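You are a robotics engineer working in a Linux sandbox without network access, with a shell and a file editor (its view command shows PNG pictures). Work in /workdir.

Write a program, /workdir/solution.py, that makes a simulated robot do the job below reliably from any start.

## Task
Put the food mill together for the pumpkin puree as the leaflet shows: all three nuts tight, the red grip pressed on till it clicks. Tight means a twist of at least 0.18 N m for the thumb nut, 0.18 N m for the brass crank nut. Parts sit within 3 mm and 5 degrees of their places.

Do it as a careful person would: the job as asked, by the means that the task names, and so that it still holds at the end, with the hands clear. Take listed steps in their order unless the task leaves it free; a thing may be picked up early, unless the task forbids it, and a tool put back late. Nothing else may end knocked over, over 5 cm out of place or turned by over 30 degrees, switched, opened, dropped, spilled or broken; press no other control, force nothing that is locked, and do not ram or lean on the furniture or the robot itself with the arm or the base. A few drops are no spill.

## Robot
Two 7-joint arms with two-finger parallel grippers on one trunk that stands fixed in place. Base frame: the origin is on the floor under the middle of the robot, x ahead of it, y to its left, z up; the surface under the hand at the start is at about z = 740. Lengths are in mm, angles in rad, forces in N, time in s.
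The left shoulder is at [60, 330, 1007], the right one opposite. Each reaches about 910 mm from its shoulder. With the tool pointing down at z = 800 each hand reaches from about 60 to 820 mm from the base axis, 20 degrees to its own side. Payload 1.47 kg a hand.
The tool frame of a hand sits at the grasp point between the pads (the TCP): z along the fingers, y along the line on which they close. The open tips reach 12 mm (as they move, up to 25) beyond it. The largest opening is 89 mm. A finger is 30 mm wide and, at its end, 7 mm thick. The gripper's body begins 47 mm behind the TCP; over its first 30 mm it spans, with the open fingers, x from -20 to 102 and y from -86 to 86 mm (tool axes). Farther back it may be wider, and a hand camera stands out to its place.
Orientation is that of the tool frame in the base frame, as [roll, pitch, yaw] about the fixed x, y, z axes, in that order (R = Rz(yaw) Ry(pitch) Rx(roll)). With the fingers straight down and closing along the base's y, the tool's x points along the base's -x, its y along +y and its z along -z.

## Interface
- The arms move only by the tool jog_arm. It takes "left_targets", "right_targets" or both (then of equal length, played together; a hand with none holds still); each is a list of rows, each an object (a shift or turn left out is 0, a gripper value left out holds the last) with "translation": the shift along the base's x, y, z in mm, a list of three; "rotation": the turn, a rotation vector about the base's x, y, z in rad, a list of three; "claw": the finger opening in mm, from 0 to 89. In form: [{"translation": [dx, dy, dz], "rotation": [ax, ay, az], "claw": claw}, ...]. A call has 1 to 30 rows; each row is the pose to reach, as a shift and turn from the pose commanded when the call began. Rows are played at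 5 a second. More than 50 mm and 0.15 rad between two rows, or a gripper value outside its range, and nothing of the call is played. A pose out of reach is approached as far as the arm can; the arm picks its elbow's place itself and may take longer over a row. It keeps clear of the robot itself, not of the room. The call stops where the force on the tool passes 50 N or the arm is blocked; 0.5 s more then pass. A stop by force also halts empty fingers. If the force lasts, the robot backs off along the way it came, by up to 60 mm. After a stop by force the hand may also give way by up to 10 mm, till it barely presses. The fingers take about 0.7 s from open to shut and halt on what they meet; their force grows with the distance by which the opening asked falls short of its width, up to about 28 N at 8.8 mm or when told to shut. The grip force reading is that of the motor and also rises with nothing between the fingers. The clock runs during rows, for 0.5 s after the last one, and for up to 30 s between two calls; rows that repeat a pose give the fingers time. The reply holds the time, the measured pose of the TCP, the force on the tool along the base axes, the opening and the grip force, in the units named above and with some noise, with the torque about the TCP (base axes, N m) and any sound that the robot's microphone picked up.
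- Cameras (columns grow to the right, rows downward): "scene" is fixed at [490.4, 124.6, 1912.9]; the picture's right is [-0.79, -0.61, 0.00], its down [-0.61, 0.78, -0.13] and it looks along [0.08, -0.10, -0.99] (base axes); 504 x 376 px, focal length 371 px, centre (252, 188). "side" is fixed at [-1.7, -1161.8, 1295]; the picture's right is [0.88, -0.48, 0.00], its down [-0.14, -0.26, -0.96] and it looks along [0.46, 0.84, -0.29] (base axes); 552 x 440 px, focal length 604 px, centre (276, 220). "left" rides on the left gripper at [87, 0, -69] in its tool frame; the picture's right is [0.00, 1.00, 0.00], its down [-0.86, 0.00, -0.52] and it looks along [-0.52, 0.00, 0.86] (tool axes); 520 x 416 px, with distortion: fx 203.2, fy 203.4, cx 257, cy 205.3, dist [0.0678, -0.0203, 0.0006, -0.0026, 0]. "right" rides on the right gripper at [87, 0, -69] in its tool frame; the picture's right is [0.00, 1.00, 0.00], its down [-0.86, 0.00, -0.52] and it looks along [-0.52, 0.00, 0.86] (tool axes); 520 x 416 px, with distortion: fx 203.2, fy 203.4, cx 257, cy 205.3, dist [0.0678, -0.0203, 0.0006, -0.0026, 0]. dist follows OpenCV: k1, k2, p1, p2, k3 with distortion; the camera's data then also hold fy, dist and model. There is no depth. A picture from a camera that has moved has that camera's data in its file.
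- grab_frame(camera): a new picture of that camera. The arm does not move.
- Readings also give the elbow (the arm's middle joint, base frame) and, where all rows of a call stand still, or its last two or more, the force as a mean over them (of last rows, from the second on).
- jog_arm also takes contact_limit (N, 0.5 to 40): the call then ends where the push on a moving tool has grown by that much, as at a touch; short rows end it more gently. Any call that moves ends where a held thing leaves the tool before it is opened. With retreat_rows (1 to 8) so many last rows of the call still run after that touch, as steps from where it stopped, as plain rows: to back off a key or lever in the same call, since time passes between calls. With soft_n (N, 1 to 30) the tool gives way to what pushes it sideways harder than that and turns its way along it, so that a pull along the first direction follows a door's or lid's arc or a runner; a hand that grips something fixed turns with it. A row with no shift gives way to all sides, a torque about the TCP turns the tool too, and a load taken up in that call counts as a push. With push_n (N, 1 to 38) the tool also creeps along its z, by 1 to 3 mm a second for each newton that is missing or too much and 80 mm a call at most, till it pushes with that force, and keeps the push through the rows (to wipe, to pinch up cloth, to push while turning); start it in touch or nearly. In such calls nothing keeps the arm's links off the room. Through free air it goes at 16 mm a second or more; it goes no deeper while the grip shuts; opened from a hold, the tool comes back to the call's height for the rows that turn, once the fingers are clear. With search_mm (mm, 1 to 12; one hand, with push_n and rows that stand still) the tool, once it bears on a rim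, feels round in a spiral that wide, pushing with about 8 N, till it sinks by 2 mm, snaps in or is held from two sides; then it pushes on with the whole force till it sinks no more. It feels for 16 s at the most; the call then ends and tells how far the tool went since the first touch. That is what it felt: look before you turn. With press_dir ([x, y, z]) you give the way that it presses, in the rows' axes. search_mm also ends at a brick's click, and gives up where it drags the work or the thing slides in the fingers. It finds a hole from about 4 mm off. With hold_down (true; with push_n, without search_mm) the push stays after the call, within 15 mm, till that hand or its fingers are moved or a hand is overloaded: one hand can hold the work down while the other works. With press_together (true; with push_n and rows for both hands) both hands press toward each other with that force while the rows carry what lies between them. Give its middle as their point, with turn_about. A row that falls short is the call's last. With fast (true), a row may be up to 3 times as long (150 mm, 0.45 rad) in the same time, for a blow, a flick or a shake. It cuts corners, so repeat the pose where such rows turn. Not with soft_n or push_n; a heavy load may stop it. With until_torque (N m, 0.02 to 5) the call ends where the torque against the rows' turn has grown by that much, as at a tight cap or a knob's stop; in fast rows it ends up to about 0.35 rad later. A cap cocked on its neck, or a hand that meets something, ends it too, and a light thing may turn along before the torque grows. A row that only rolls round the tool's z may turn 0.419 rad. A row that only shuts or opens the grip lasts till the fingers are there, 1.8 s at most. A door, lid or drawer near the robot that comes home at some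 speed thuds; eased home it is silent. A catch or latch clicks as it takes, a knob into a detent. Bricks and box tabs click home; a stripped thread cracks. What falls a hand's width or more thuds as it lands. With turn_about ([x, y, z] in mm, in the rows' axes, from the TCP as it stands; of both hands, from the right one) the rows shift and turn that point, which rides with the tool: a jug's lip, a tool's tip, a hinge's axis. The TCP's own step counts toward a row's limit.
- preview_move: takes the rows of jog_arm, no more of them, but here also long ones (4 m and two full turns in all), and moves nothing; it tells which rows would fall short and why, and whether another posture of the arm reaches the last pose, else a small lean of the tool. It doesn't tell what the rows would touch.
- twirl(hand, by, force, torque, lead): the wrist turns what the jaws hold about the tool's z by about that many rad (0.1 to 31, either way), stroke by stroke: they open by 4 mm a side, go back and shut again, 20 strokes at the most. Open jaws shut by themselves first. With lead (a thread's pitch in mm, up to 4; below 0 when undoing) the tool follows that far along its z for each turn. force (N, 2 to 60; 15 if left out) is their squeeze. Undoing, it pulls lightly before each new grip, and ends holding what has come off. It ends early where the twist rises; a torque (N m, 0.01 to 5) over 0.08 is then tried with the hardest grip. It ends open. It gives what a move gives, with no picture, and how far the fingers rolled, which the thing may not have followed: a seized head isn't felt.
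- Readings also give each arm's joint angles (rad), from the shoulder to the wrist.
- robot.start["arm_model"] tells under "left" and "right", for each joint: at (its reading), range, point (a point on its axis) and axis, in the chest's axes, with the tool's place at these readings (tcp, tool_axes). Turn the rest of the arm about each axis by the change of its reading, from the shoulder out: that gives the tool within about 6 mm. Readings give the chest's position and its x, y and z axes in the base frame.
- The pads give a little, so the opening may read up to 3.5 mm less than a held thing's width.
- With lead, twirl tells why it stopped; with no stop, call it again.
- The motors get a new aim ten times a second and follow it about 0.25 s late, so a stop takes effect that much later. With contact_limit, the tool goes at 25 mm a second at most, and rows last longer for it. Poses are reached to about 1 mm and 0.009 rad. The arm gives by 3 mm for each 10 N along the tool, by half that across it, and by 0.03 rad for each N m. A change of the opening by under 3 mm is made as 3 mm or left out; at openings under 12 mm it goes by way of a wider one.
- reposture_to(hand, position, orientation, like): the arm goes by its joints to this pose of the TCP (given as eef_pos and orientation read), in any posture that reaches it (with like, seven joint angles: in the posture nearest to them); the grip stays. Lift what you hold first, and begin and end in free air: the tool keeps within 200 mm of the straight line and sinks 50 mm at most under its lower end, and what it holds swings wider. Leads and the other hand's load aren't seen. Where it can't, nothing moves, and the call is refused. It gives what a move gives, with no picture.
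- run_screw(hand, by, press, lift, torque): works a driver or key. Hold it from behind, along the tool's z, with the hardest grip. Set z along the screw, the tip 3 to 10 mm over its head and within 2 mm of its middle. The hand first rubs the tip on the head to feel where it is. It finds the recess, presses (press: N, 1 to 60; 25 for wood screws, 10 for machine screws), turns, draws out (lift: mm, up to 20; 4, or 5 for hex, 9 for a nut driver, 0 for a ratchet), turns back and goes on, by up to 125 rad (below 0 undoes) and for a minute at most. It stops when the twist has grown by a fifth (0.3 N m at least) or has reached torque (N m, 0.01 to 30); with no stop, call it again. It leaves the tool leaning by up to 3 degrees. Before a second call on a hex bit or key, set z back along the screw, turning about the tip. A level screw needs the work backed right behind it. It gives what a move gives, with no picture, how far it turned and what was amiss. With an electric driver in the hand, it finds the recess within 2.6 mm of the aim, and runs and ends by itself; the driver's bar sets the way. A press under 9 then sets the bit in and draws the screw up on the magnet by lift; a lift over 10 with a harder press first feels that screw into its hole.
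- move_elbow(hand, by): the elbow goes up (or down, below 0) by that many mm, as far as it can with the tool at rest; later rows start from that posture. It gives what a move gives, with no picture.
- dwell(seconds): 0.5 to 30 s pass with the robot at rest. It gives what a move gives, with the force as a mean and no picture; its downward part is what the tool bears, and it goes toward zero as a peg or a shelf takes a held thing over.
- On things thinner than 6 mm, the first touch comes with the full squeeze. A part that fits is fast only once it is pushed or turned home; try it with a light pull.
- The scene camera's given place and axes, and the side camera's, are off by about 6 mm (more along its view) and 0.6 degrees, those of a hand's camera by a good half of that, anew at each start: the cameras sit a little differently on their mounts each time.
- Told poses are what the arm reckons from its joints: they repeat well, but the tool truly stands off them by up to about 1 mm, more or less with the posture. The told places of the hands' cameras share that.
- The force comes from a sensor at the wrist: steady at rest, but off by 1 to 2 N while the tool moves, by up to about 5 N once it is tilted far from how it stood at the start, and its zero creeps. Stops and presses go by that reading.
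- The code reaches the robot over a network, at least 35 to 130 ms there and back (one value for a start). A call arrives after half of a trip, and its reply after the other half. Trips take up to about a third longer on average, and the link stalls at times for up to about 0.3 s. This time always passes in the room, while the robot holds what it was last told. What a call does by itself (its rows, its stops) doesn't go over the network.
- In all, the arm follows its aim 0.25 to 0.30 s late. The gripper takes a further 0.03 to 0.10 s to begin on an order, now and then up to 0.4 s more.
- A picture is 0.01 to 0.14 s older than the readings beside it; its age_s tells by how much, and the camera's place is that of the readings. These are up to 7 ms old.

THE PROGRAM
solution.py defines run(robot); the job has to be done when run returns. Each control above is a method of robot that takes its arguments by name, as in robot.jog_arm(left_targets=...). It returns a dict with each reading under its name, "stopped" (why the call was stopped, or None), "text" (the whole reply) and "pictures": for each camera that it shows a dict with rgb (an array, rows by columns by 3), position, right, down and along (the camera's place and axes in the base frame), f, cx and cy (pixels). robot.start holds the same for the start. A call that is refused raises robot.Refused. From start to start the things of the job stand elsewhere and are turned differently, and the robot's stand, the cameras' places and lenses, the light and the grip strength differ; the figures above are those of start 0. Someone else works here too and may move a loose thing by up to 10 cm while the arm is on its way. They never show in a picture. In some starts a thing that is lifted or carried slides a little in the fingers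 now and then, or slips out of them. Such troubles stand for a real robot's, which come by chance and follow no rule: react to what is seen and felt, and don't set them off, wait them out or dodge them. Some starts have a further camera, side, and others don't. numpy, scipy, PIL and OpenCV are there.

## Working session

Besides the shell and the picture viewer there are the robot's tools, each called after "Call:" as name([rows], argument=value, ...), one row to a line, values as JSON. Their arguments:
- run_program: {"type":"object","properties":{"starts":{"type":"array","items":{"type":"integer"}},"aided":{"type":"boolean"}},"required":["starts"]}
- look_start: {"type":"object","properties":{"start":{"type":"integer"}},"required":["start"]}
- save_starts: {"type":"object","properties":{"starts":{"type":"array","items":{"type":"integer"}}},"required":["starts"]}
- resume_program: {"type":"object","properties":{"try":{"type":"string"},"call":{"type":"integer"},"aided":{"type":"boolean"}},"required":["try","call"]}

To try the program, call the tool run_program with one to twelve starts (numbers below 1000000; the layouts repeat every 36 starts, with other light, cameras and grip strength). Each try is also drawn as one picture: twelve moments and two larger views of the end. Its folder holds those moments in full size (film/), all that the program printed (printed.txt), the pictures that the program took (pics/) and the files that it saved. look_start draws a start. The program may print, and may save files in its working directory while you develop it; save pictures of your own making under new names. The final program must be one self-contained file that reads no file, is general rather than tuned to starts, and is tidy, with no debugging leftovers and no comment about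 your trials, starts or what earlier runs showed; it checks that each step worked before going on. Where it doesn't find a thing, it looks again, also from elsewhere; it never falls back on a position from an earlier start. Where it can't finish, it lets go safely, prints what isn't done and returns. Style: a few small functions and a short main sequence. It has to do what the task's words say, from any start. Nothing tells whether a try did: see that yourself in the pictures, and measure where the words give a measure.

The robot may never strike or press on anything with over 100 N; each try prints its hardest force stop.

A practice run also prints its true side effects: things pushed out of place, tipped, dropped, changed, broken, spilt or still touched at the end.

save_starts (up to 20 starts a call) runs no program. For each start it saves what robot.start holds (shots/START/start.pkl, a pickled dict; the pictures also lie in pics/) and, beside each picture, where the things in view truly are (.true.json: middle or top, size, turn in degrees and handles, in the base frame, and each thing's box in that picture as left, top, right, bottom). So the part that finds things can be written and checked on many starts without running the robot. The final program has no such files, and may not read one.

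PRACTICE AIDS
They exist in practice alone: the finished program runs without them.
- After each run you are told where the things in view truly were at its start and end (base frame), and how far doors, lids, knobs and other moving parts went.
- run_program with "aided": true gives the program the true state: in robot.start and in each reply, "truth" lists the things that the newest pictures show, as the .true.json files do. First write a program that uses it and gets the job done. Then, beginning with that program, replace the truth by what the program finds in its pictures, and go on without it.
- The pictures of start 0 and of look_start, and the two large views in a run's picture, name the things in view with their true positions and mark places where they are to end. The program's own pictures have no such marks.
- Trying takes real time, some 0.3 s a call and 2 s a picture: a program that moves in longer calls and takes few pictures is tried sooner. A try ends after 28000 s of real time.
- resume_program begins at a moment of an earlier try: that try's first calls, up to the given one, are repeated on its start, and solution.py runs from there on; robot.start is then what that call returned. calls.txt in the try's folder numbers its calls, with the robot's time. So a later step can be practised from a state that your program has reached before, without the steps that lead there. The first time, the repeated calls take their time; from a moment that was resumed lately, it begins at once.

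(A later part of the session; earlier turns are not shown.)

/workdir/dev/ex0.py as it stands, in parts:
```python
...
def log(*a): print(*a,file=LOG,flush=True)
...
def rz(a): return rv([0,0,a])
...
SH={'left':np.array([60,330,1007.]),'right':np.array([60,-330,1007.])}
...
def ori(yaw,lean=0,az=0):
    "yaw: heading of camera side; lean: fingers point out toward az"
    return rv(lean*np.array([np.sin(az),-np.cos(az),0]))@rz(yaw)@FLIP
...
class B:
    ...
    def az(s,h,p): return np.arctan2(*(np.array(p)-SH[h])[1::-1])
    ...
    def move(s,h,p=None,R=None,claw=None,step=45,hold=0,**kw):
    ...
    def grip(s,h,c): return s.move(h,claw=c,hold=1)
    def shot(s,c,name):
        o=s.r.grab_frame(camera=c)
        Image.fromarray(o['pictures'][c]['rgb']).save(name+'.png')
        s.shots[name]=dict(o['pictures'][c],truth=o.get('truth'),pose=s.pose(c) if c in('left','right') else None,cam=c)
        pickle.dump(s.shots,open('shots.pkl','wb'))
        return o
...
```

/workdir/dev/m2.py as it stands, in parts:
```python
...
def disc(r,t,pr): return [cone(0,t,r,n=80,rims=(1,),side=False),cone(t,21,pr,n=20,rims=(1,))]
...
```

```bash
cd /workdir/runs/013_start36; sed 's/the commanded pose.*//; s/jog_arm right//; s/rpy//; s/\.0,/,/g' log.txt | cut -c1-230
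```

```text
a0 [('sieve dis', 784, -104, 0), ('mill padd', 830, -89, 1), ('mill cran', 874, -89, 2), ('brass cra', 887, -39, 1)] -0.02 28.9
 w6 t 400.8 [614.8 -58.9 907.5]  [-179.8   -0.2   28.9] F [-2.1, -2.4, 5.7] T [0, 0.05, -0.01] gap 23.9 25.7 
push5 [('sieve dis', 783, -104, 0), ('mill padd', 830, -90, 1), ('mill cran', 874, -90, 2), ('brass cra', 887, -39, 1)] -0.01 28.9
 w14 t 402.6 [615.  -59.1 907.3]  [-179.9   -0.2  -22.6] F [-1.7, -2.1, 4.5] T [0, -0.04, 0.02] gap 23.9 25.7 
rolled [('sieve dis', 783, -104, 0), ('mill padd', 830, -94, 0), ('mill cran', 874, -90, 2), ('brass cra', 886, -91, 0)] 0.02 -22.6
 w21 t 404.3 [615.1 -59.2 907.1]  [-179.9   -0.1  -22.6] F [-3.7, -3, 10.1] T [-0.08, 0.1, 0.0] gap 23.9 25.2 
push10 [('sieve dis', 783, -104, 0), ('mill padd', 830, -94, 0), ('mill cran', 874, -90, 2), ('brass cra', 886, -91, 0)] 0.0 -22.6
 w29 t 406.2 [615.1 -59.3 906.9]  [-179.9   -0.2  -74.5] F [-4.5, -3.3, 9.9] T [-0.07, 0.09, 0.02] gap 23.9 25.8 
rolled [('sieve dis', 783, -104, 0), ('mill padd', 830, -94, 0), ('mill cran', 874, -90, 2), ('brass cra', 886, -143, 0)] 0.02 -74.5
 w35 t 407.9 [615.2 -59.2 906.8]  [-179.7   -0.2  -74.5] F [-9.6, -5.6, 19.8] T [-0.12, 0.12, 0.0] gap 23.9 25.3 
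push20 [('sieve dis', 783, -104, 0), ('mill padd', 830, -94, 0), ('mill cran', 874, -90, 2), ('brass cra', 886, -142, 0)] 0.0 -74.5
 w42 t 409.8 [614.9 -59.3 906.7]  [-179.7    0.1 -125.6] F [-9.7, -5.3, 18.8] T [-0.03, 0.07, 0.02] gap 23.9 25.5 
rolled [('sieve dis', 784, -104, 0), ('mill padd', 830, -94, 0), ('mill cran', 874, -90, 2), ('brass cra', 886, 167, 0)] 0.02 -125.6
 w46 t 411.7 [615.  -59.1 906.5]  [-179.6    0.  -125.6] F [-0.6, -0.4, -0.2] T [0.07, -0.1, 0.0] gap 37.9 0.1 
open [('sieve dis', 784, -104, 0), ('mill padd', 830, -94, 0), ('mill cran', 874, -90, 2), ('brass cra', 886, 166, 0)] 0.0 -125.6
 w53 t 415.1 [614.1 -58.6 892.9]  [-179.9   -0.1  160.7] F [-0.6, -0.2, -0.4] T [0.07, -0.15, -0.01] gap 37.9 0.1 
 w56 t 416.6 [614.3 -58.9 893.3]  [-179.9   -0.1  160.6] F [-0.1, -1.2, 0.6] T [0.05, -0.19, 0.0] gap 23.9 25.8 
shut [('sieve dis', 783, -104, 0), ('mill padd', 830, 154, 0), ('mill cran', 875, 161, 0), ('brass cra', 886, 52, 0)] 0.0 160.6
 w61 t 418.2 [615.1 -59.  893.4]  [-179.9   -0.1  160.7] F [-4.8, -4, 12.0] T [-0.02, 0.04, 0.01] gap 23.9 25.6 
 w77 t 421.8 [615.2 -58.7 893.4]  [-179.7    0.  -125.8] F [-3.6, -1.6, 10.9] T [0.06, -0.08, 0.06] gap 23.9 26.1 
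long [('sieve dis', 783, -104, 0), ('mill padd', 830, -116, 0), ('mill cran', 875, -126, 0), ('brass cra', 886, 123, 0)] 0.06 -125.8
 w82 t 423.7 [615.  -58.7 893.5]  [-179.7    0.  -125.9] F [-1, -0.3, 0.0] T [0.05, -0.15, -0.01] gap 38.4 0.0 
open [('sieve dis', 784, -104, 0), ('mill padd', 830, -116, 0), ('mill cran', 873, -118, 7), ('brass cra', 886, 123, 0)] -0.01 -125.9
 w92 t 427.2 [614.5 -59.  885.9]  [-180.     0.   160.7] F [0, 0.1, 1.4] T [0.12, -0.19, -0.02] gap 38.4 0.7 
 w96 t 428.4 [614.8 -59.  886.8]  [-179.9   -0.1  160.6] F [-1.2, -0.9, 3.2] T [0.08, -0.14, 0.01] gap 25.6 25.7 
shut [('sieve dis', 783, -104, 0), ('mill padd', 830, 154, 0), ('mill cran', 874, 160, 3), ('brass cra', 886, 28, 0)] 0.01 160.6
 w113 t 432.1 [614.9 -59.1 887. ]  [-179.8    0.1 -125.8] F [-4.1, -1.6, 12.0] T [0.06, -0.15, 0.08] gap 25.6 25.7 
long soft [('sieve dis', 783, -104, 0), ('mill padd', 830, -115, 0), ('mill cran', 876, -124, 1), ('brass cra', 886, 101, 0)] 0.08 -125.8
```

```bash
cd /workdir
cat dev/ex0.py > solution.py; cat >> solution.py <<'E'
def run(robot):
    b=B(robot); log(time.ctime())
    t=[t for t in robot.start['truth'] if t['name']=='food mill bowl'][0]; a=np.radians(t['yaw'])
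    A=np.array(t['centre'])+rz(a)@[25.5,-11,0]
    def snap(h,p,R,nm): b.move(h,p,R,hold=1); b.shot(h,nm)
    snap('right',[400,-280,1010],ori(0.15,.4,0.15),'r0')
    snap('right',[700,-310,1000],ori(0.0,.54,0.0),'r1')
    b.move('right',[400,-330,1030],ori(0))
    snap('left',[480,0,1010],ori(-.3,.4,-.3),'l0')
    for h in('left','right'):
        d=(A-SH[h])[:2]; n=np.linalg.norm(d); p=[*(SH[h][:2]+d*min(1,640/n)),965]; f=b.az(h,p)
        for i,y in enumerate((0,1.7,-1.7)): snap(h,p,ori(f+y),h[0]+'c%d'%i)
        if h=='left':
            snap('left',[690,370,1000],ori(0.05,.54,0.05),'l1')
            snap('left',[440,320,1010],ori(0,.4,0),'l2')
    log(time.ctime())
E
```

```text
(no output)
```

Call:
run_program(starts=[1,4,5,7,9,10,14,19,30,32,34,35], aided=true)

```text
start 1: the program ran to its end; ended at 52 s after 28 calls; force stops 0; side effects: none; picture: runs/014_start1/film.png
truly, at the start (base frame, mm): food mill bowl middle [677.0, -35.0, 806.0], turned -90.0 degrees; sieve disc middle [474.0, 80.0, 750.0], turned -88.0 degrees; mill paddle middle [625.0, -275.0, 802.0], turned -90.0 degrees; bearing sleeve middle [747.0, -172.0, 750.0], turned -2.0 degrees; cross bar middle [701.0, 353.0, 758.0], turned -12.0 degrees; mill crank middle [646.0, 314.0, 767.0], turned -12.0 degrees; thumb nut middle [725.0, -337.0, 755.0], turned 0.0 degrees; thumb nut middle [475.0, -218.0, 747.0], turned -103.0 degrees; brass crank nut middle [848.0, -342.0, 747.0], turned 160.0 degrees; crank grip middle [469.0, 247.0, 753.0], turned 57.0 degrees; mill parts board middle [665.0, -275.0, 750.0], turned -90.0 degrees; clear panel cover middle [655.0, -445.0, 768.0], turned 0.0 degrees
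truly, at the end (base frame, mm): food mill bowl middle [677.0, -35.0, 806.0], turned -90.0 degrees; sieve disc middle [474.0, 80.0, 750.0], turned -88.0 degrees; mill paddle middle [625.0, -275.0, 802.0], turned -90.0 degrees; bearing sleeve middle [747.0, -172.0, 750.0], turned -2.0 degrees; cross bar middle [701.0, 353.0, 758.0], turned -12.0 degrees; mill crank middle [646.0, 314.0, 767.0], turned -12.0 degrees; thumb nut middle [725.0, -337.0, 755.0], turned 0.0 degrees; thumb nut middle [475.0, -218.0, 747.0], turned -103.0 degrees; brass crank nut middle [848.0, -342.0, 747.0], turned 160.0 degrees; crank grip middle [469.0, 247.0, 753.0], turned 57.0 degrees; mill parts board middle [665.0, -275.0, 750.0], turned -90.0 degrees; leaflet middle [920.0, 30.0, 873.0], turned -92.0 degrees; ribbed rest middle [696.0, 329.0, 747.0], turned -102.0 degrees; clear panel cover middle [655.0, -445.0, 768.0], turned 0.0 degrees

start 4: the program ran to its end; ended at 53 s after 28 calls; force stops 0; side effects: none; picture: runs/014_start4/film.png
truly, at the start (base frame, mm): food mill bowl middle [627.0, 15.0, 806.0], turned -90.0 degrees; sieve disc middle [438.0, 127.0, 750.0], turned -101.0 degrees; mill paddle middle [500.0, -263.0, 802.0], turned -16.0 degrees; bearing sleeve middle [611.0, -269.0, 771.0], turned 161.0 degrees; cross bar middle [585.0, 376.0, 758.0], turned 14.0 degrees; mill crank middle [654.0, 295.0, 756.0], turned 124.0 degrees; thumb nut middle [599.0, -211.0, 755.0], turned 3.0 degrees; thumb nut middle [877.0, -241.0, 747.0], turned 149.0 degrees; brass crank nut middle [599.0, -156.0, 752.0], turned -172.0 degrees; crank grip middle [709.0, 199.0, 753.0], turned -26.0 degrees; ribbed rest middle [591.0, 352.0, 747.0],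 turned -76.0 degrees; mill parts board middle [615.0, -234.0, 750.0], turned -89.0 degrees; clear panel cover middle [605.0, -395.0, 768.0], turned 0.0 degrees
truly, at the end (base frame, mm): food mill bowl middle [627.0, 15.0, 806.0], turned -90.0 degrees; sieve disc middle [438.0, 127.0, 750.0], turned -101.0 degrees; mill paddle middle [500.0, -263.0, 802.0], turned -16.0 degrees; bearing sleeve middle [611.0, -269.0, 771.0], turned 161.0 degrees; cross bar middle [585.0, 376.0, 758.0], turned 14.0 degrees; mill crank middle [654.0, 295.0, 756.0], turned 124.0 degrees; thumb nut middle [599.0, -211.0, 755.0], turned 3.0 degrees; thumb nut middle [877.0, -241.0, 747.0], turned 149.0 degrees; brass crank nut middle [599.0, -156.0, 752.0], turned -172.0 degrees; crank grip middle [709.0, 199.0, 753.0], turned -26.0 degrees; leaflet middle [867.0, 33.0, 873.0], turned -89.0 degrees; ribbed rest middle [591.0, 352.0, 747.0], turned -76.0 degrees; mill parts board middle [615.0, -234.0, 750.0], turned -89.0 degrees; clear panel cover middle [605.0, -395.0, 768.0], turned 0.0 degrees

start 5: the program ran to its end; ended at 51 s after 28 calls; force stops 0; side effects: none; picture: runs/014_start5/film.png
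truly, at the start (base frame, mm): food mill bowl middle [677.0, 66.0, 806.0], turned -90.0 degrees; sieve disc middle [490.0, 223.0, 750.0], turned -70.0 degrees; mill paddle middle [686.0, -142.0, 802.0], turned -173.0 degrees; bearing sleeve middle [849.0, -202.0, 763.0], turned 148.0 degrees; cross bar middle [680.0, 418.0, 758.0], turned -8.0 degrees; mill crank middle [781.0, 293.0, 752.0], turned 175.0 degrees; thumb nut middle [545.0, -111.0, 750.0], turned -127.0 degrees; thumb nut middle [808.0, -277.0, 747.0], turned -11.0 degrees; brass crank nut middle [494.0, 87.0, 747.0], turned 86.0 degrees; crank grip middle [604.0, 528.0, 753.0], turned -135.0 degrees
truly, at the end (base frame, mm): food mill bowl middle [677.0, 66.0, 806.0], turned -90.0 degrees; sieve disc middle [490.0, 223.0, 750.0], turned -70.0 degrees; mill paddle middle [686.0, -142.0, 802.0], turned -173.0 degrees; bearing sleeve middle [849.0, -202.0, 763.0], turned 148.0 degrees; cross bar middle [680.0, 418.0, 758.0], turned -8.0 degrees; mill crank middle [781.0, 293.0, 752.0], turned 175.0 degrees; thumb nut middle [545.0, -111.0, 750.0], turned -127.0 degrees; thumb nut middle [808.0, -277.0, 747.0], turned -11.0 degrees; brass crank nut middle [494.0, 87.0, 747.0], turned 86.0 degrees; crank grip middle [604.0, 528.0, 753.0], turned -135.0 degrees; mill parts board middle [681.0, -164.0, 750.0], turned -88.0 degrees; leaflet middle [929.0, 40.0, 873.0], turned -90.0 degrees; ribbed rest middle [677.0, 393.0, 747.0], turned -98.0 degrees; clear panel cover middle [655.0, -345.0, 768.0], turned 0.0 degrees

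start 7: the program ran to its end; ended at 52 s after 28 calls; force stops 0; side effects: none; picture: runs/014_start7/film.png
truly, at the start (base frame, mm): food mill bowl middle [627.0, -88.0, 806.0], turned -91.0 degrees; sieve disc middle [437.0, 29.0, 750.0], turned -70.0 degrees; mill paddle middle [565.0, -340.0, 802.0], turned -101.0 degrees; bearing sleeve middle [419.0, -236.0, 763.0], turned 59.0 degrees; cross bar middle [552.0, 313.0, 758.0], turned 32.0 degrees; mill crank middle [661.0, 279.0, 764.0], turned -16.0 degrees; thumb nut middle [879.0, -390.0, 747.0], turned -26.0 degrees; thumb nut middle [445.0, -166.0, 747.0], turned -154.0 degrees; brass crank nut middle [765.0, -439.0, 747.0], turned 10.0 degrees; crank grip middle [615.0, 116.0, 753.0], turned 68.0 degrees; clear panel cover middle [605.0, -495.0, 768.0], turned 0.0 degrees; mill parts board middle [622.0, -323.0, 750.0], turned -92.0 degrees; ribbed rest middle [566.0, 292.0, 747.0], turned -58.0 degrees
truly, at the end (base frame, mm): food mill bowl middle [627.0, -88.0, 806.0], turned -91.0 degrees; sieve disc middle [437.0, 29.0, 750.0], turned -70.0 degrees; mill paddle middle [565.0, -340.0, 802.0], turned -101.0 degrees; bearing sleeve middle [419.0, -236.0, 763.0], turned 59.0 degrees; cross bar middle [552.0, 313.0, 758.0], turned 32.0 degrees; mill crank middle [661.0, 279.0, 764.0], turned -16.0 degrees; thumb nut middle [879.0, -390.0, 747.0], turned -26.0 degrees; thumb nut middle [445.0, -166.0, 747.0], turned -154.0 degrees; brass crank nut middle [765.0, -439.0, 747.0], turned 10.0 degrees; crank grip middle [615.0, 116.0, 753.0], turned 68.0 degrees; leaflet middle [869.0, -131.0, 873.0], turned -89.0 degrees; ribbed rest middle [566.0, 292.0, 747.0],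 turned -58.0 degrees; mill parts board middle [622.0, -323.0, 750.0], turned -92.0 degrees; clear panel cover middle [605.0, -495.0, 768.0], turned 0.0 degrees

start 9: the program ran to its end; ended at 51 s after 28 calls; force stops 0; side effects: none; picture: runs/014_start9/film.png
truly, at the start (base frame, mm): food mill bowl middle [677.0, 65.0, 806.0], turned -90.0 degrees; sieve disc middle [544.0, 259.0, 750.0], turned -92.0 degrees; mill paddle middle [873.0, -242.0, 794.0], turned 87.0 degrees; bearing sleeve middle [484.0, -27.0, 763.0], turned -166.0 degrees; cross bar middle [709.0, 444.0, 758.0], turned -14.0 degrees; mill crank middle [614.0, 406.0, 766.0], turned 179.0 degrees; thumb nut middle [492.0, -81.0, 747.0], turned -148.0 degrees; thumb nut middle [696.0, -176.0, 755.0], turned -73.0 degrees; brass crank nut middle [394.0, -127.0, 747.0], turned 57.0 degrees; crank grip middle [771.0, 279.0, 753.0], turned -129.0 degrees
truly, at the end (base frame, mm): food mill bowl middle [677.0, 65.0, 806.0], turned -90.0 degrees; sieve disc middle [544.0, 259.0, 750.0], turned -92.0 degrees; mill paddle middle [873.0, -242.0, 794.0], turned 87.0 degrees; bearing sleeve middle [484.0, -27.0, 763.0], turned -166.0 degrees; cross bar middle [709.0, 444.0, 758.0], turned -14.0 degrees; mill crank middle [614.0, 406.0, 766.0], turned 179.0 degrees; thumb nut middle [492.0, -81.0, 747.0], turned -148.0 degrees; thumb nut middle [696.0, -176.0, 755.0], turned -73.0 degrees; brass crank nut middle [394.0, -127.0, 747.0], turned 57.0 degrees; crank grip middle [771.0, 279.0, 753.0], turned -129.0 degrees; mill parts board middle [665.0, -175.0, 750.0], turned -90.0 degrees; leaflet middle [923.0, 46.0, 873.0], turned -92.0 degrees; ribbed rest middle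 [703.0, 420.0, 747.0], turned -104.0 degrees; clear panel cover middle [655.0, -345.0, 768.0], turned 0.0 degrees

start 10: the program ran to its end; ended at 54 s after 28 calls; force stops 0; side effects: none; picture: runs/014_start10/film.png
truly, at the start (base frame, mm): food mill bowl middle [677.0, -34.0, 806.0], turned -90.0 degrees; sieve disc middle [641.0, 168.0, 750.0], turned -90.0 degrees; mill paddle middle [621.0, -267.0, 802.0], turned 87.0 degrees; bearing sleeve middle [489.0, 44.0, 763.0], turned 81.0 degrees; cross bar middle [678.0, 325.0, 758.0], turned -1.0 degrees; mill crank middle [631.0, 276.0, 767.0], turned -1.0 degrees; thumb nut middle [525.0, -62.0, 747.0], turned 124.0 degrees; thumb nut middle [550.0, -303.0, 755.0], turned 105.0 degrees; brass crank nut middle [787.0, -370.0, 752.0], turned 9.0 degrees; crank grip middle [646.0, 413.0, 753.0], turned -173.0 degrees; ribbed rest middle [677.0, 300.0, 747.0], turned -91.0 degrees
truly, at the end (base frame, mm): food mill bowl middle [677.0, -34.0, 806.0], turned -90.0 degrees; sieve disc middle [641.0, 168.0, 750.0], turned -90.0 degrees; mill paddle middle [621.0, -267.0, 802.0], turned 87.0 degrees; bearing sleeve middle [489.0, 44.0, 763.0], turned 81.0 degrees; cross bar middle [678.0, 325.0, 758.0], turned -1.0 degrees; mill crank middle [631.0, 276.0, 767.0], turned -1.0 degrees; thumb nut middle [525.0, -62.0, 747.0], turned 124.0 degrees; thumb nut middle [550.0, -303.0, 755.0], turned 105.0 degrees; brass crank nut middle [787.0, -370.0, 752.0], turned 9.0 degrees; crank grip middle [646.0, 413.0, 753.0], turned -173.0 degrees; mill parts board middle [674.0, -290.0, 750.0], turned -90.0 degrees; leaflet middle [931.0, -24.0, 873.0], turned -91.0 degrees; ribbed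 rest middle [677.0, 300.0, 747.0], turned -91.0 degrees; clear panel cover middle [655.0, -445.0, 768.0], turned 0.0 degrees

start 14: the program ran to its end; ended at 52 s after 27 calls; force stops 0; side effects: none; picture: runs/014_start14/film.png
truly, at the start (base frame, mm): food mill bowl middle [727.0, 115.0, 806.0], turned -90.0 degrees; sieve disc middle [642.0, 321.0, 750.0], turned -92.0 degrees; mill paddle middle [557.0, -166.0, 794.0], turned 73.0 degrees; bearing sleeve middle [903.0, -149.0, 763.0], turned 72.0 degrees; cross bar middle [715.0, 475.0, 758.0], turned 0.0 degrees; mill crank middle [667.0, 540.0, 752.0], turned 13.0 degrees; thumb nut middle [760.0, -162.0, 755.0], turned 89.0 degrees; thumb nut middle [547.0, 86.0, 747.0], turned 130.0 degrees; brass crank nut middle [631.0, -63.0, 755.0], turned -113.0 degrees; crank grip middle [748.0, 344.0, 753.0], turned 74.0 degrees
truly, at the end (base frame, mm): food mill bowl middle [727.0, 115.0, 806.0], turned -90.0 degrees; sieve disc middle [642.0, 321.0, 750.0], turned -92.0 degrees; mill paddle middle [557.0, -166.0, 794.0], turned 73.0 degrees; bearing sleeve middle [903.0, -149.0, 763.0], turned 72.0 degrees; cross bar middle [715.0, 475.0, 758.0], turned 0.0 degrees; mill crank middle [667.0, 540.0, 752.0], turned 13.0 degrees; thumb nut middle [760.0, -162.0, 755.0], turned 89.0 degrees; thumb nut middle [547.0, 86.0, 747.0], turned 130.0 degrees; brass crank nut middle [631.0, -63.0, 755.0], turned -113.0 degrees; crank grip middle [748.0, 344.0, 753.0], turned 74.0 degrees; mill parts board middle [715.0, -125.0, 750.0], turned -90.0 degrees; clear panel cover middle [705.0, -295.0, 768.0], turned 0.0 degrees; ribbed rest middle [715.0, 450.0, 747.0], turned -90.0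 degrees; leaflet middle [970.0, 137.0, 873.0], turned -88.0 degrees

start 19: the program ran to its end; ended at 54 s after 28 calls; force stops 0; side effects: none; picture: runs/014_start19/film.png
truly, at the start (base frame, mm): food mill bowl middle [677.0, 116.0, 806.0], turned -90.0 degrees; sieve disc middle [579.0, 310.0, 750.0], turned -88.0 degrees; mill paddle middle [627.0, -146.0, 802.0], turned -16.0 degrees; bearing sleeve middle [444.0, 65.0, 763.0], turned 15.0 degrees; cross bar middle [583.0, 488.0, 758.0], turned 16.0 degrees; mill crank middle [733.0, 342.0, 752.0], turned 5.0 degrees; thumb nut middle [897.0, -135.0, 747.0], turned -18.0 degrees; thumb nut middle [528.0, -109.0, 755.0], turned -175.0 degrees; brass crank nut middle [763.0, -178.0, 755.0], turned 19.0 degrees; crank grip middle [493.0, 95.0, 753.0], turned -108.0 degrees; ribbed rest middle [590.0, 464.0, 747.0], turned -74.0 degrees
truly, at the end (base frame, mm): food mill bowl middle [677.0, 116.0, 806.0], turned -90.0 degrees; sieve disc middle [579.0, 310.0, 750.0], turned -88.0 degrees; mill paddle middle [627.0, -146.0, 802.0], turned -16.0 degrees; bearing sleeve middle [444.0, 65.0, 763.0], turned 15.0 degrees; cross bar middle [583.0, 488.0, 758.0], turned 16.0 degrees; mill crank middle [733.0, 342.0, 752.0], turned 5.0 degrees; thumb nut middle [897.0, -135.0, 747.0], turned -18.0 degrees; thumb nut middle [528.0, -109.0, 755.0], turned -175.0 degrees; brass crank nut middle [763.0, -178.0, 755.0], turned 19.0 degrees; crank grip middle [493.0, 95.0, 753.0], turned -108.0 degrees; mill parts board middle [650.0, -125.0, 750.0], turned -88.0 degrees; ribbed rest middle [590.0, 464.0, 747.0], turned -74.0 degrees; leaflet middle [923.0, 133.0, 873.0], turned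 -88.0 degrees; clear panel cover middle [655.0, -295.0, 768.0], turned 0.0 degrees

start 30: the program ran to its end; ended at 53 s after 28 calls; force stops 0; side effects: none; picture: runs/014_start30/film.png
truly, at the start (base frame, mm): food mill bowl middle [677.0, -35.0, 806.0], turned -90.0 degrees; sieve disc middle [502.0, 60.0, 750.0], turned -106.0 degrees; mill paddle middle [534.0, -275.0, 802.0], turned 114.0 degrees; bearing sleeve middle [874.0, -324.0, 763.0], turned 71.0 degrees; cross bar middle [634.0, 337.0, 758.0], turned 8.0 degrees; mill crank middle [755.0, 250.0, 752.0], turned 40.0 degrees; thumb nut middle [490.0, -62.0, 747.0], turned -78.0 degrees; thumb nut middle [716.0, -222.0, 752.0], turned 4.0 degrees; brass crank nut middle [737.0, -286.0, 755.0], turned 16.0 degrees; crank grip middle [666.0, 438.0, 753.0], turned -121.0 degrees
truly, at the end (base frame, mm): food mill bowl middle [677.0, -35.0, 806.0], turned -90.0 degrees; sieve disc middle [502.0, 60.0, 750.0], turned -106.0 degrees; mill paddle middle [534.0, -275.0, 802.0], turned 114.0 degrees; bearing sleeve middle [874.0, -324.0, 763.0], turned 71.0 degrees; cross bar middle [634.0, 337.0, 758.0], turned 8.0 degrees; mill crank middle [755.0, 250.0, 752.0], turned 40.0 degrees; thumb nut middle [490.0, -62.0, 747.0], turned -78.0 degrees; thumb nut middle [716.0, -222.0, 752.0], turned 4.0 degrees; brass crank nut middle [737.0, -286.0, 755.0], turned 16.0 degrees; crank grip middle [666.0, 438.0, 753.0], turned -121.0 degrees; leaflet middle [913.0, -51.0, 873.0], turned -88.0 degrees; mill parts board middle [628.0, -286.0, 750.0], turned -96.0 degrees; ribbed rest middle [637.0, 312.0, 747.0], turned -82.0 degrees; clear panel cover middle [655.0,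 -445.0, 768.0], turned 0.0 degrees

start 32: the program ran to its end; ended at 53 s after 28 calls; force stops 0; side effects: none; picture: runs/014_start32/film.png
truly, at the start (base frame, mm): food mill bowl middle [627.0, -35.0, 806.0], turned -90.0 degrees; sieve disc middle [456.0, 98.0, 750.0], turned -90.0 degrees; mill paddle middle [389.0, -296.0, 794.0], turned 175.0 degrees; bearing sleeve middle [414.0, -50.0, 763.0], turned 68.0 degrees; cross bar middle [664.0, 364.0, 758.0], turned -38.0 degrees; mill crank middle [673.0, 251.0, 757.0], turned 2.0 degrees; thumb nut middle [434.0, -372.0, 752.0], turned -170.0 degrees; thumb nut middle [825.0, -325.0, 747.0], turned -90.0 degrees; brass crank nut middle [669.0, -269.0, 749.0], turned -31.0 degrees; crank grip middle [652.0, 151.0, 753.0], turned 82.0 degrees; mill parts board middle [535.0, -282.0, 750.0], turned -81.0 degrees; clear panel cover middle [605.0, -445.0, 768.0], turned 0.0 degrees
truly, at the end (base frame, mm): food mill bowl middle [627.0, -35.0, 806.0], turned -90.0 degrees; sieve disc middle [456.0, 98.0, 750.0], turned -90.0 degrees; mill paddle middle [389.0, -296.0, 794.0], turned 175.0 degrees; bearing sleeve middle [414.0, -50.0, 763.0], turned 68.0 degrees; cross bar middle [664.0, 364.0, 758.0], turned -38.0 degrees; mill crank middle [673.0, 251.0, 757.0], turned 2.0 degrees; thumb nut middle [434.0, -372.0, 752.0], turned -170.0 degrees; thumb nut middle [825.0, -325.0, 747.0], turned -90.0 degrees; brass crank nut middle [669.0, -269.0, 749.0], turned -31.0 degrees; crank grip middle [652.0, 151.0, 753.0], turned 82.0 degrees; leaflet middle [865.0, -10.0, 873.0], turned -94.0 degrees; mill parts board middle [535.0, -282.0, 750.0], turned -81.0 degrees; ribbed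 rest middle [649.0, 344.0, 747.0], turned -128.0 degrees; clear panel cover middle [605.0, -445.0, 768.0], turned 0.0 degrees

start 34: the program ran to its end; ended at 51 s after 28 calls; force stops 0; side effects: none; picture: runs/014_start34/film.png
truly, at the start (base frame, mm): food mill bowl middle [677.0, -35.0, 806.0], turned -90.0 degrees; sieve disc middle [596.0, 167.0, 750.0], turned -87.0 degrees; mill paddle middle [423.0, -38.0, 794.0], turned 97.0 degrees; bearing sleeve middle [512.0, -316.0, 750.0], turned 82.0 degrees; cross bar middle [654.0, 323.0, 758.0], turned -1.0 degrees; mill crank middle [735.0, 371.0, 752.0], turned -5.0 degrees; thumb nut middle [620.0, -218.0, 755.0], turned 143.0 degrees; thumb nut middle [799.0, -258.0, 751.0], turned -88.0 degrees; brass crank nut middle [605.0, -359.0, 747.0], turned 72.0 degrees; crank grip middle [732.0, 167.0, 753.0], turned -105.0 degrees; mill parts board middle [665.0, -275.0, 750.0], turned -90.0 degrees; clear panel cover middle [655.0, -445.0, 768.0], turned 0.0 degrees
truly, at the end (base frame, mm): food mill bowl middle [677.0, -35.0, 806.0], turned -90.0 degrees; sieve disc middle [596.0, 167.0, 750.0], turned -87.0 degrees; mill paddle middle [423.0, -38.0, 794.0], turned 97.0 degrees; bearing sleeve middle [512.0, -316.0, 750.0], turned 82.0 degrees; cross bar middle [654.0, 323.0, 758.0], turned -1.0 degrees; mill crank middle [735.0, 371.0, 752.0], turned -5.0 degrees; thumb nut middle [620.0, -218.0, 755.0], turned 143.0 degrees; thumb nut middle [799.0, -258.0, 751.0], turned -88.0 degrees; brass crank nut middle [605.0, -359.0, 747.0], turned 72.0 degrees; crank grip middle [732.0, 167.0, 753.0], turned -105.0 degrees; mill parts board middle [665.0, -275.0, 750.0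], turned -90.0 degrees; leaflet middle [929.0, -60.0, 873.0], turned -90.0 degrees; ribbed rest middle [654.0, 298.0, 747.0], turned -91.0 degrees; clear panel cover middle [655.0, -445.0, 768.0], turned 0.0 degrees

start 35: the program ran to its end; ended at 51 s after 28 calls; force stops 0; side effects: none; picture: runs/014_start35/film.png
truly, at the start (base frame, mm): food mill bowl middle [469.0, -3.0, 806.0], turned 7.0 degrees; sieve disc middle [607.0, 237.0, 750.0], turned -94.0 degrees; mill paddle middle [454.0, -266.0, 794.0], turned 76.0 degrees; bearing sleeve middle [406.0, -174.0, 763.0], turned -29.0 degrees; cross bar middle [563.0, 409.0, 758.0], turned -9.0 degrees; mill crank middle [462.0, 374.0, 763.0], turned -21.0 degrees; thumb nut middle [717.0, -34.0, 747.0], turned 50.0 degrees; thumb nut middle [655.0, -253.0, 755.0], turned -143.0 degrees; brass crank nut middle [822.0, -283.0, 747.0], turned -145.0 degrees; crank grip middle [692.0, 22.0, 753.0], turned -150.0 degrees
truly, at the end (base frame, mm): food mill bowl middle [469.0, -3.0, 806.0], turned 7.0 degrees; sieve disc middle [607.0, 237.0, 750.0], turned -94.0 degrees; mill paddle middle [454.0, -266.0, 794.0], turned 76.0 degrees; bearing sleeve middle [406.0, -174.0, 763.0], turned -29.0 degrees; cross bar middle [563.0, 409.0, 758.0], turned -9.0 degrees; mill crank middle [462.0, 374.0, 763.0], turned -21.0 degrees; thumb nut middle [717.0, -34.0, 747.0], turned 50.0 degrees; thumb nut middle [655.0, -253.0, 755.0], turned -143.0 degrees; brass crank nut middle [822.0, -283.0, 747.0], turned -145.0 degrees; crank grip middle [692.0, 22.0, 753.0], turned -150.0 degrees; ribbed rest middle [559.0, 384.0, 747.0], turned -99.0 degrees; mill parts board middle [615.0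, -225.0, 750.0], turned -90.0 degrees; leaflet middle [879.0, -10.0, 873.0], turned -90.0 degrees; clear panel cover middle [605.0, -395.0, 768.0], turned 0.0 degrees
```

```bash
cd /workdir/runs; for d in $(ls -d 0* | tail -12); do echo $d $(head -1 $d/log.txt | cut -c12-19) $(tail -1 $d/log.txt | cut -c12-19) $(stat -c %y $d/film.png | cut -c12-19) $(grep -cE "reach|stopped" $d/log.txt); done
```

```text
014_start1 08:45:20 08:46:12 00:00:00 0
014_start10 08:44:28 08:45:33 00:00:00 0
014_start14 08:45:18 08:46:09 00:00:00 0
014_start19 08:45:22 08:46:15 00:00:00 0
014_start30 08:44:53 08:45:50 00:00:00 0
014_start32 08:45:16 08:46:10 00:00:00 0
014_start34 08:44:29 08:45:31 00:00:00 0
014_start35 08:44:59 08:45:52 00:00:00 0
014_start4 08:44:29 08:45:31 00:00:00 0
014_start5 08:44:56 08:45:49 00:00:00 0
014_start7 08:44:29 08:45:31 00:00:00 0
014_start9 08:44:57 08:45:52 00:00:00 0
```

```bash
cd /workdir && ls && wc -l dev/*.py && ls runs
```

```text
dev
pics
runs
shots
solution.py
start0
v
   53 dev/ex0.py
   12 dev/ex1.py
   18 dev/m1.py
   30 dev/m2.py
   17 dev/m3.py
   22 dev/m4.py
    6 dev/tab.py
    9 dev/truth.py
   16 dev/up.py
  132 dev/vis0.py
  315 total
002_start1
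004_start0
005_start0
006_start36
007_start36
008_start36
009_start36
010_start36
011_start36
012_start36
013_start36
014_start1
014_start10
014_start14
014_start19
014_start30
014_start32
014_start34
014_start35
014_start4
014_start5
014_start7
014_start9
```

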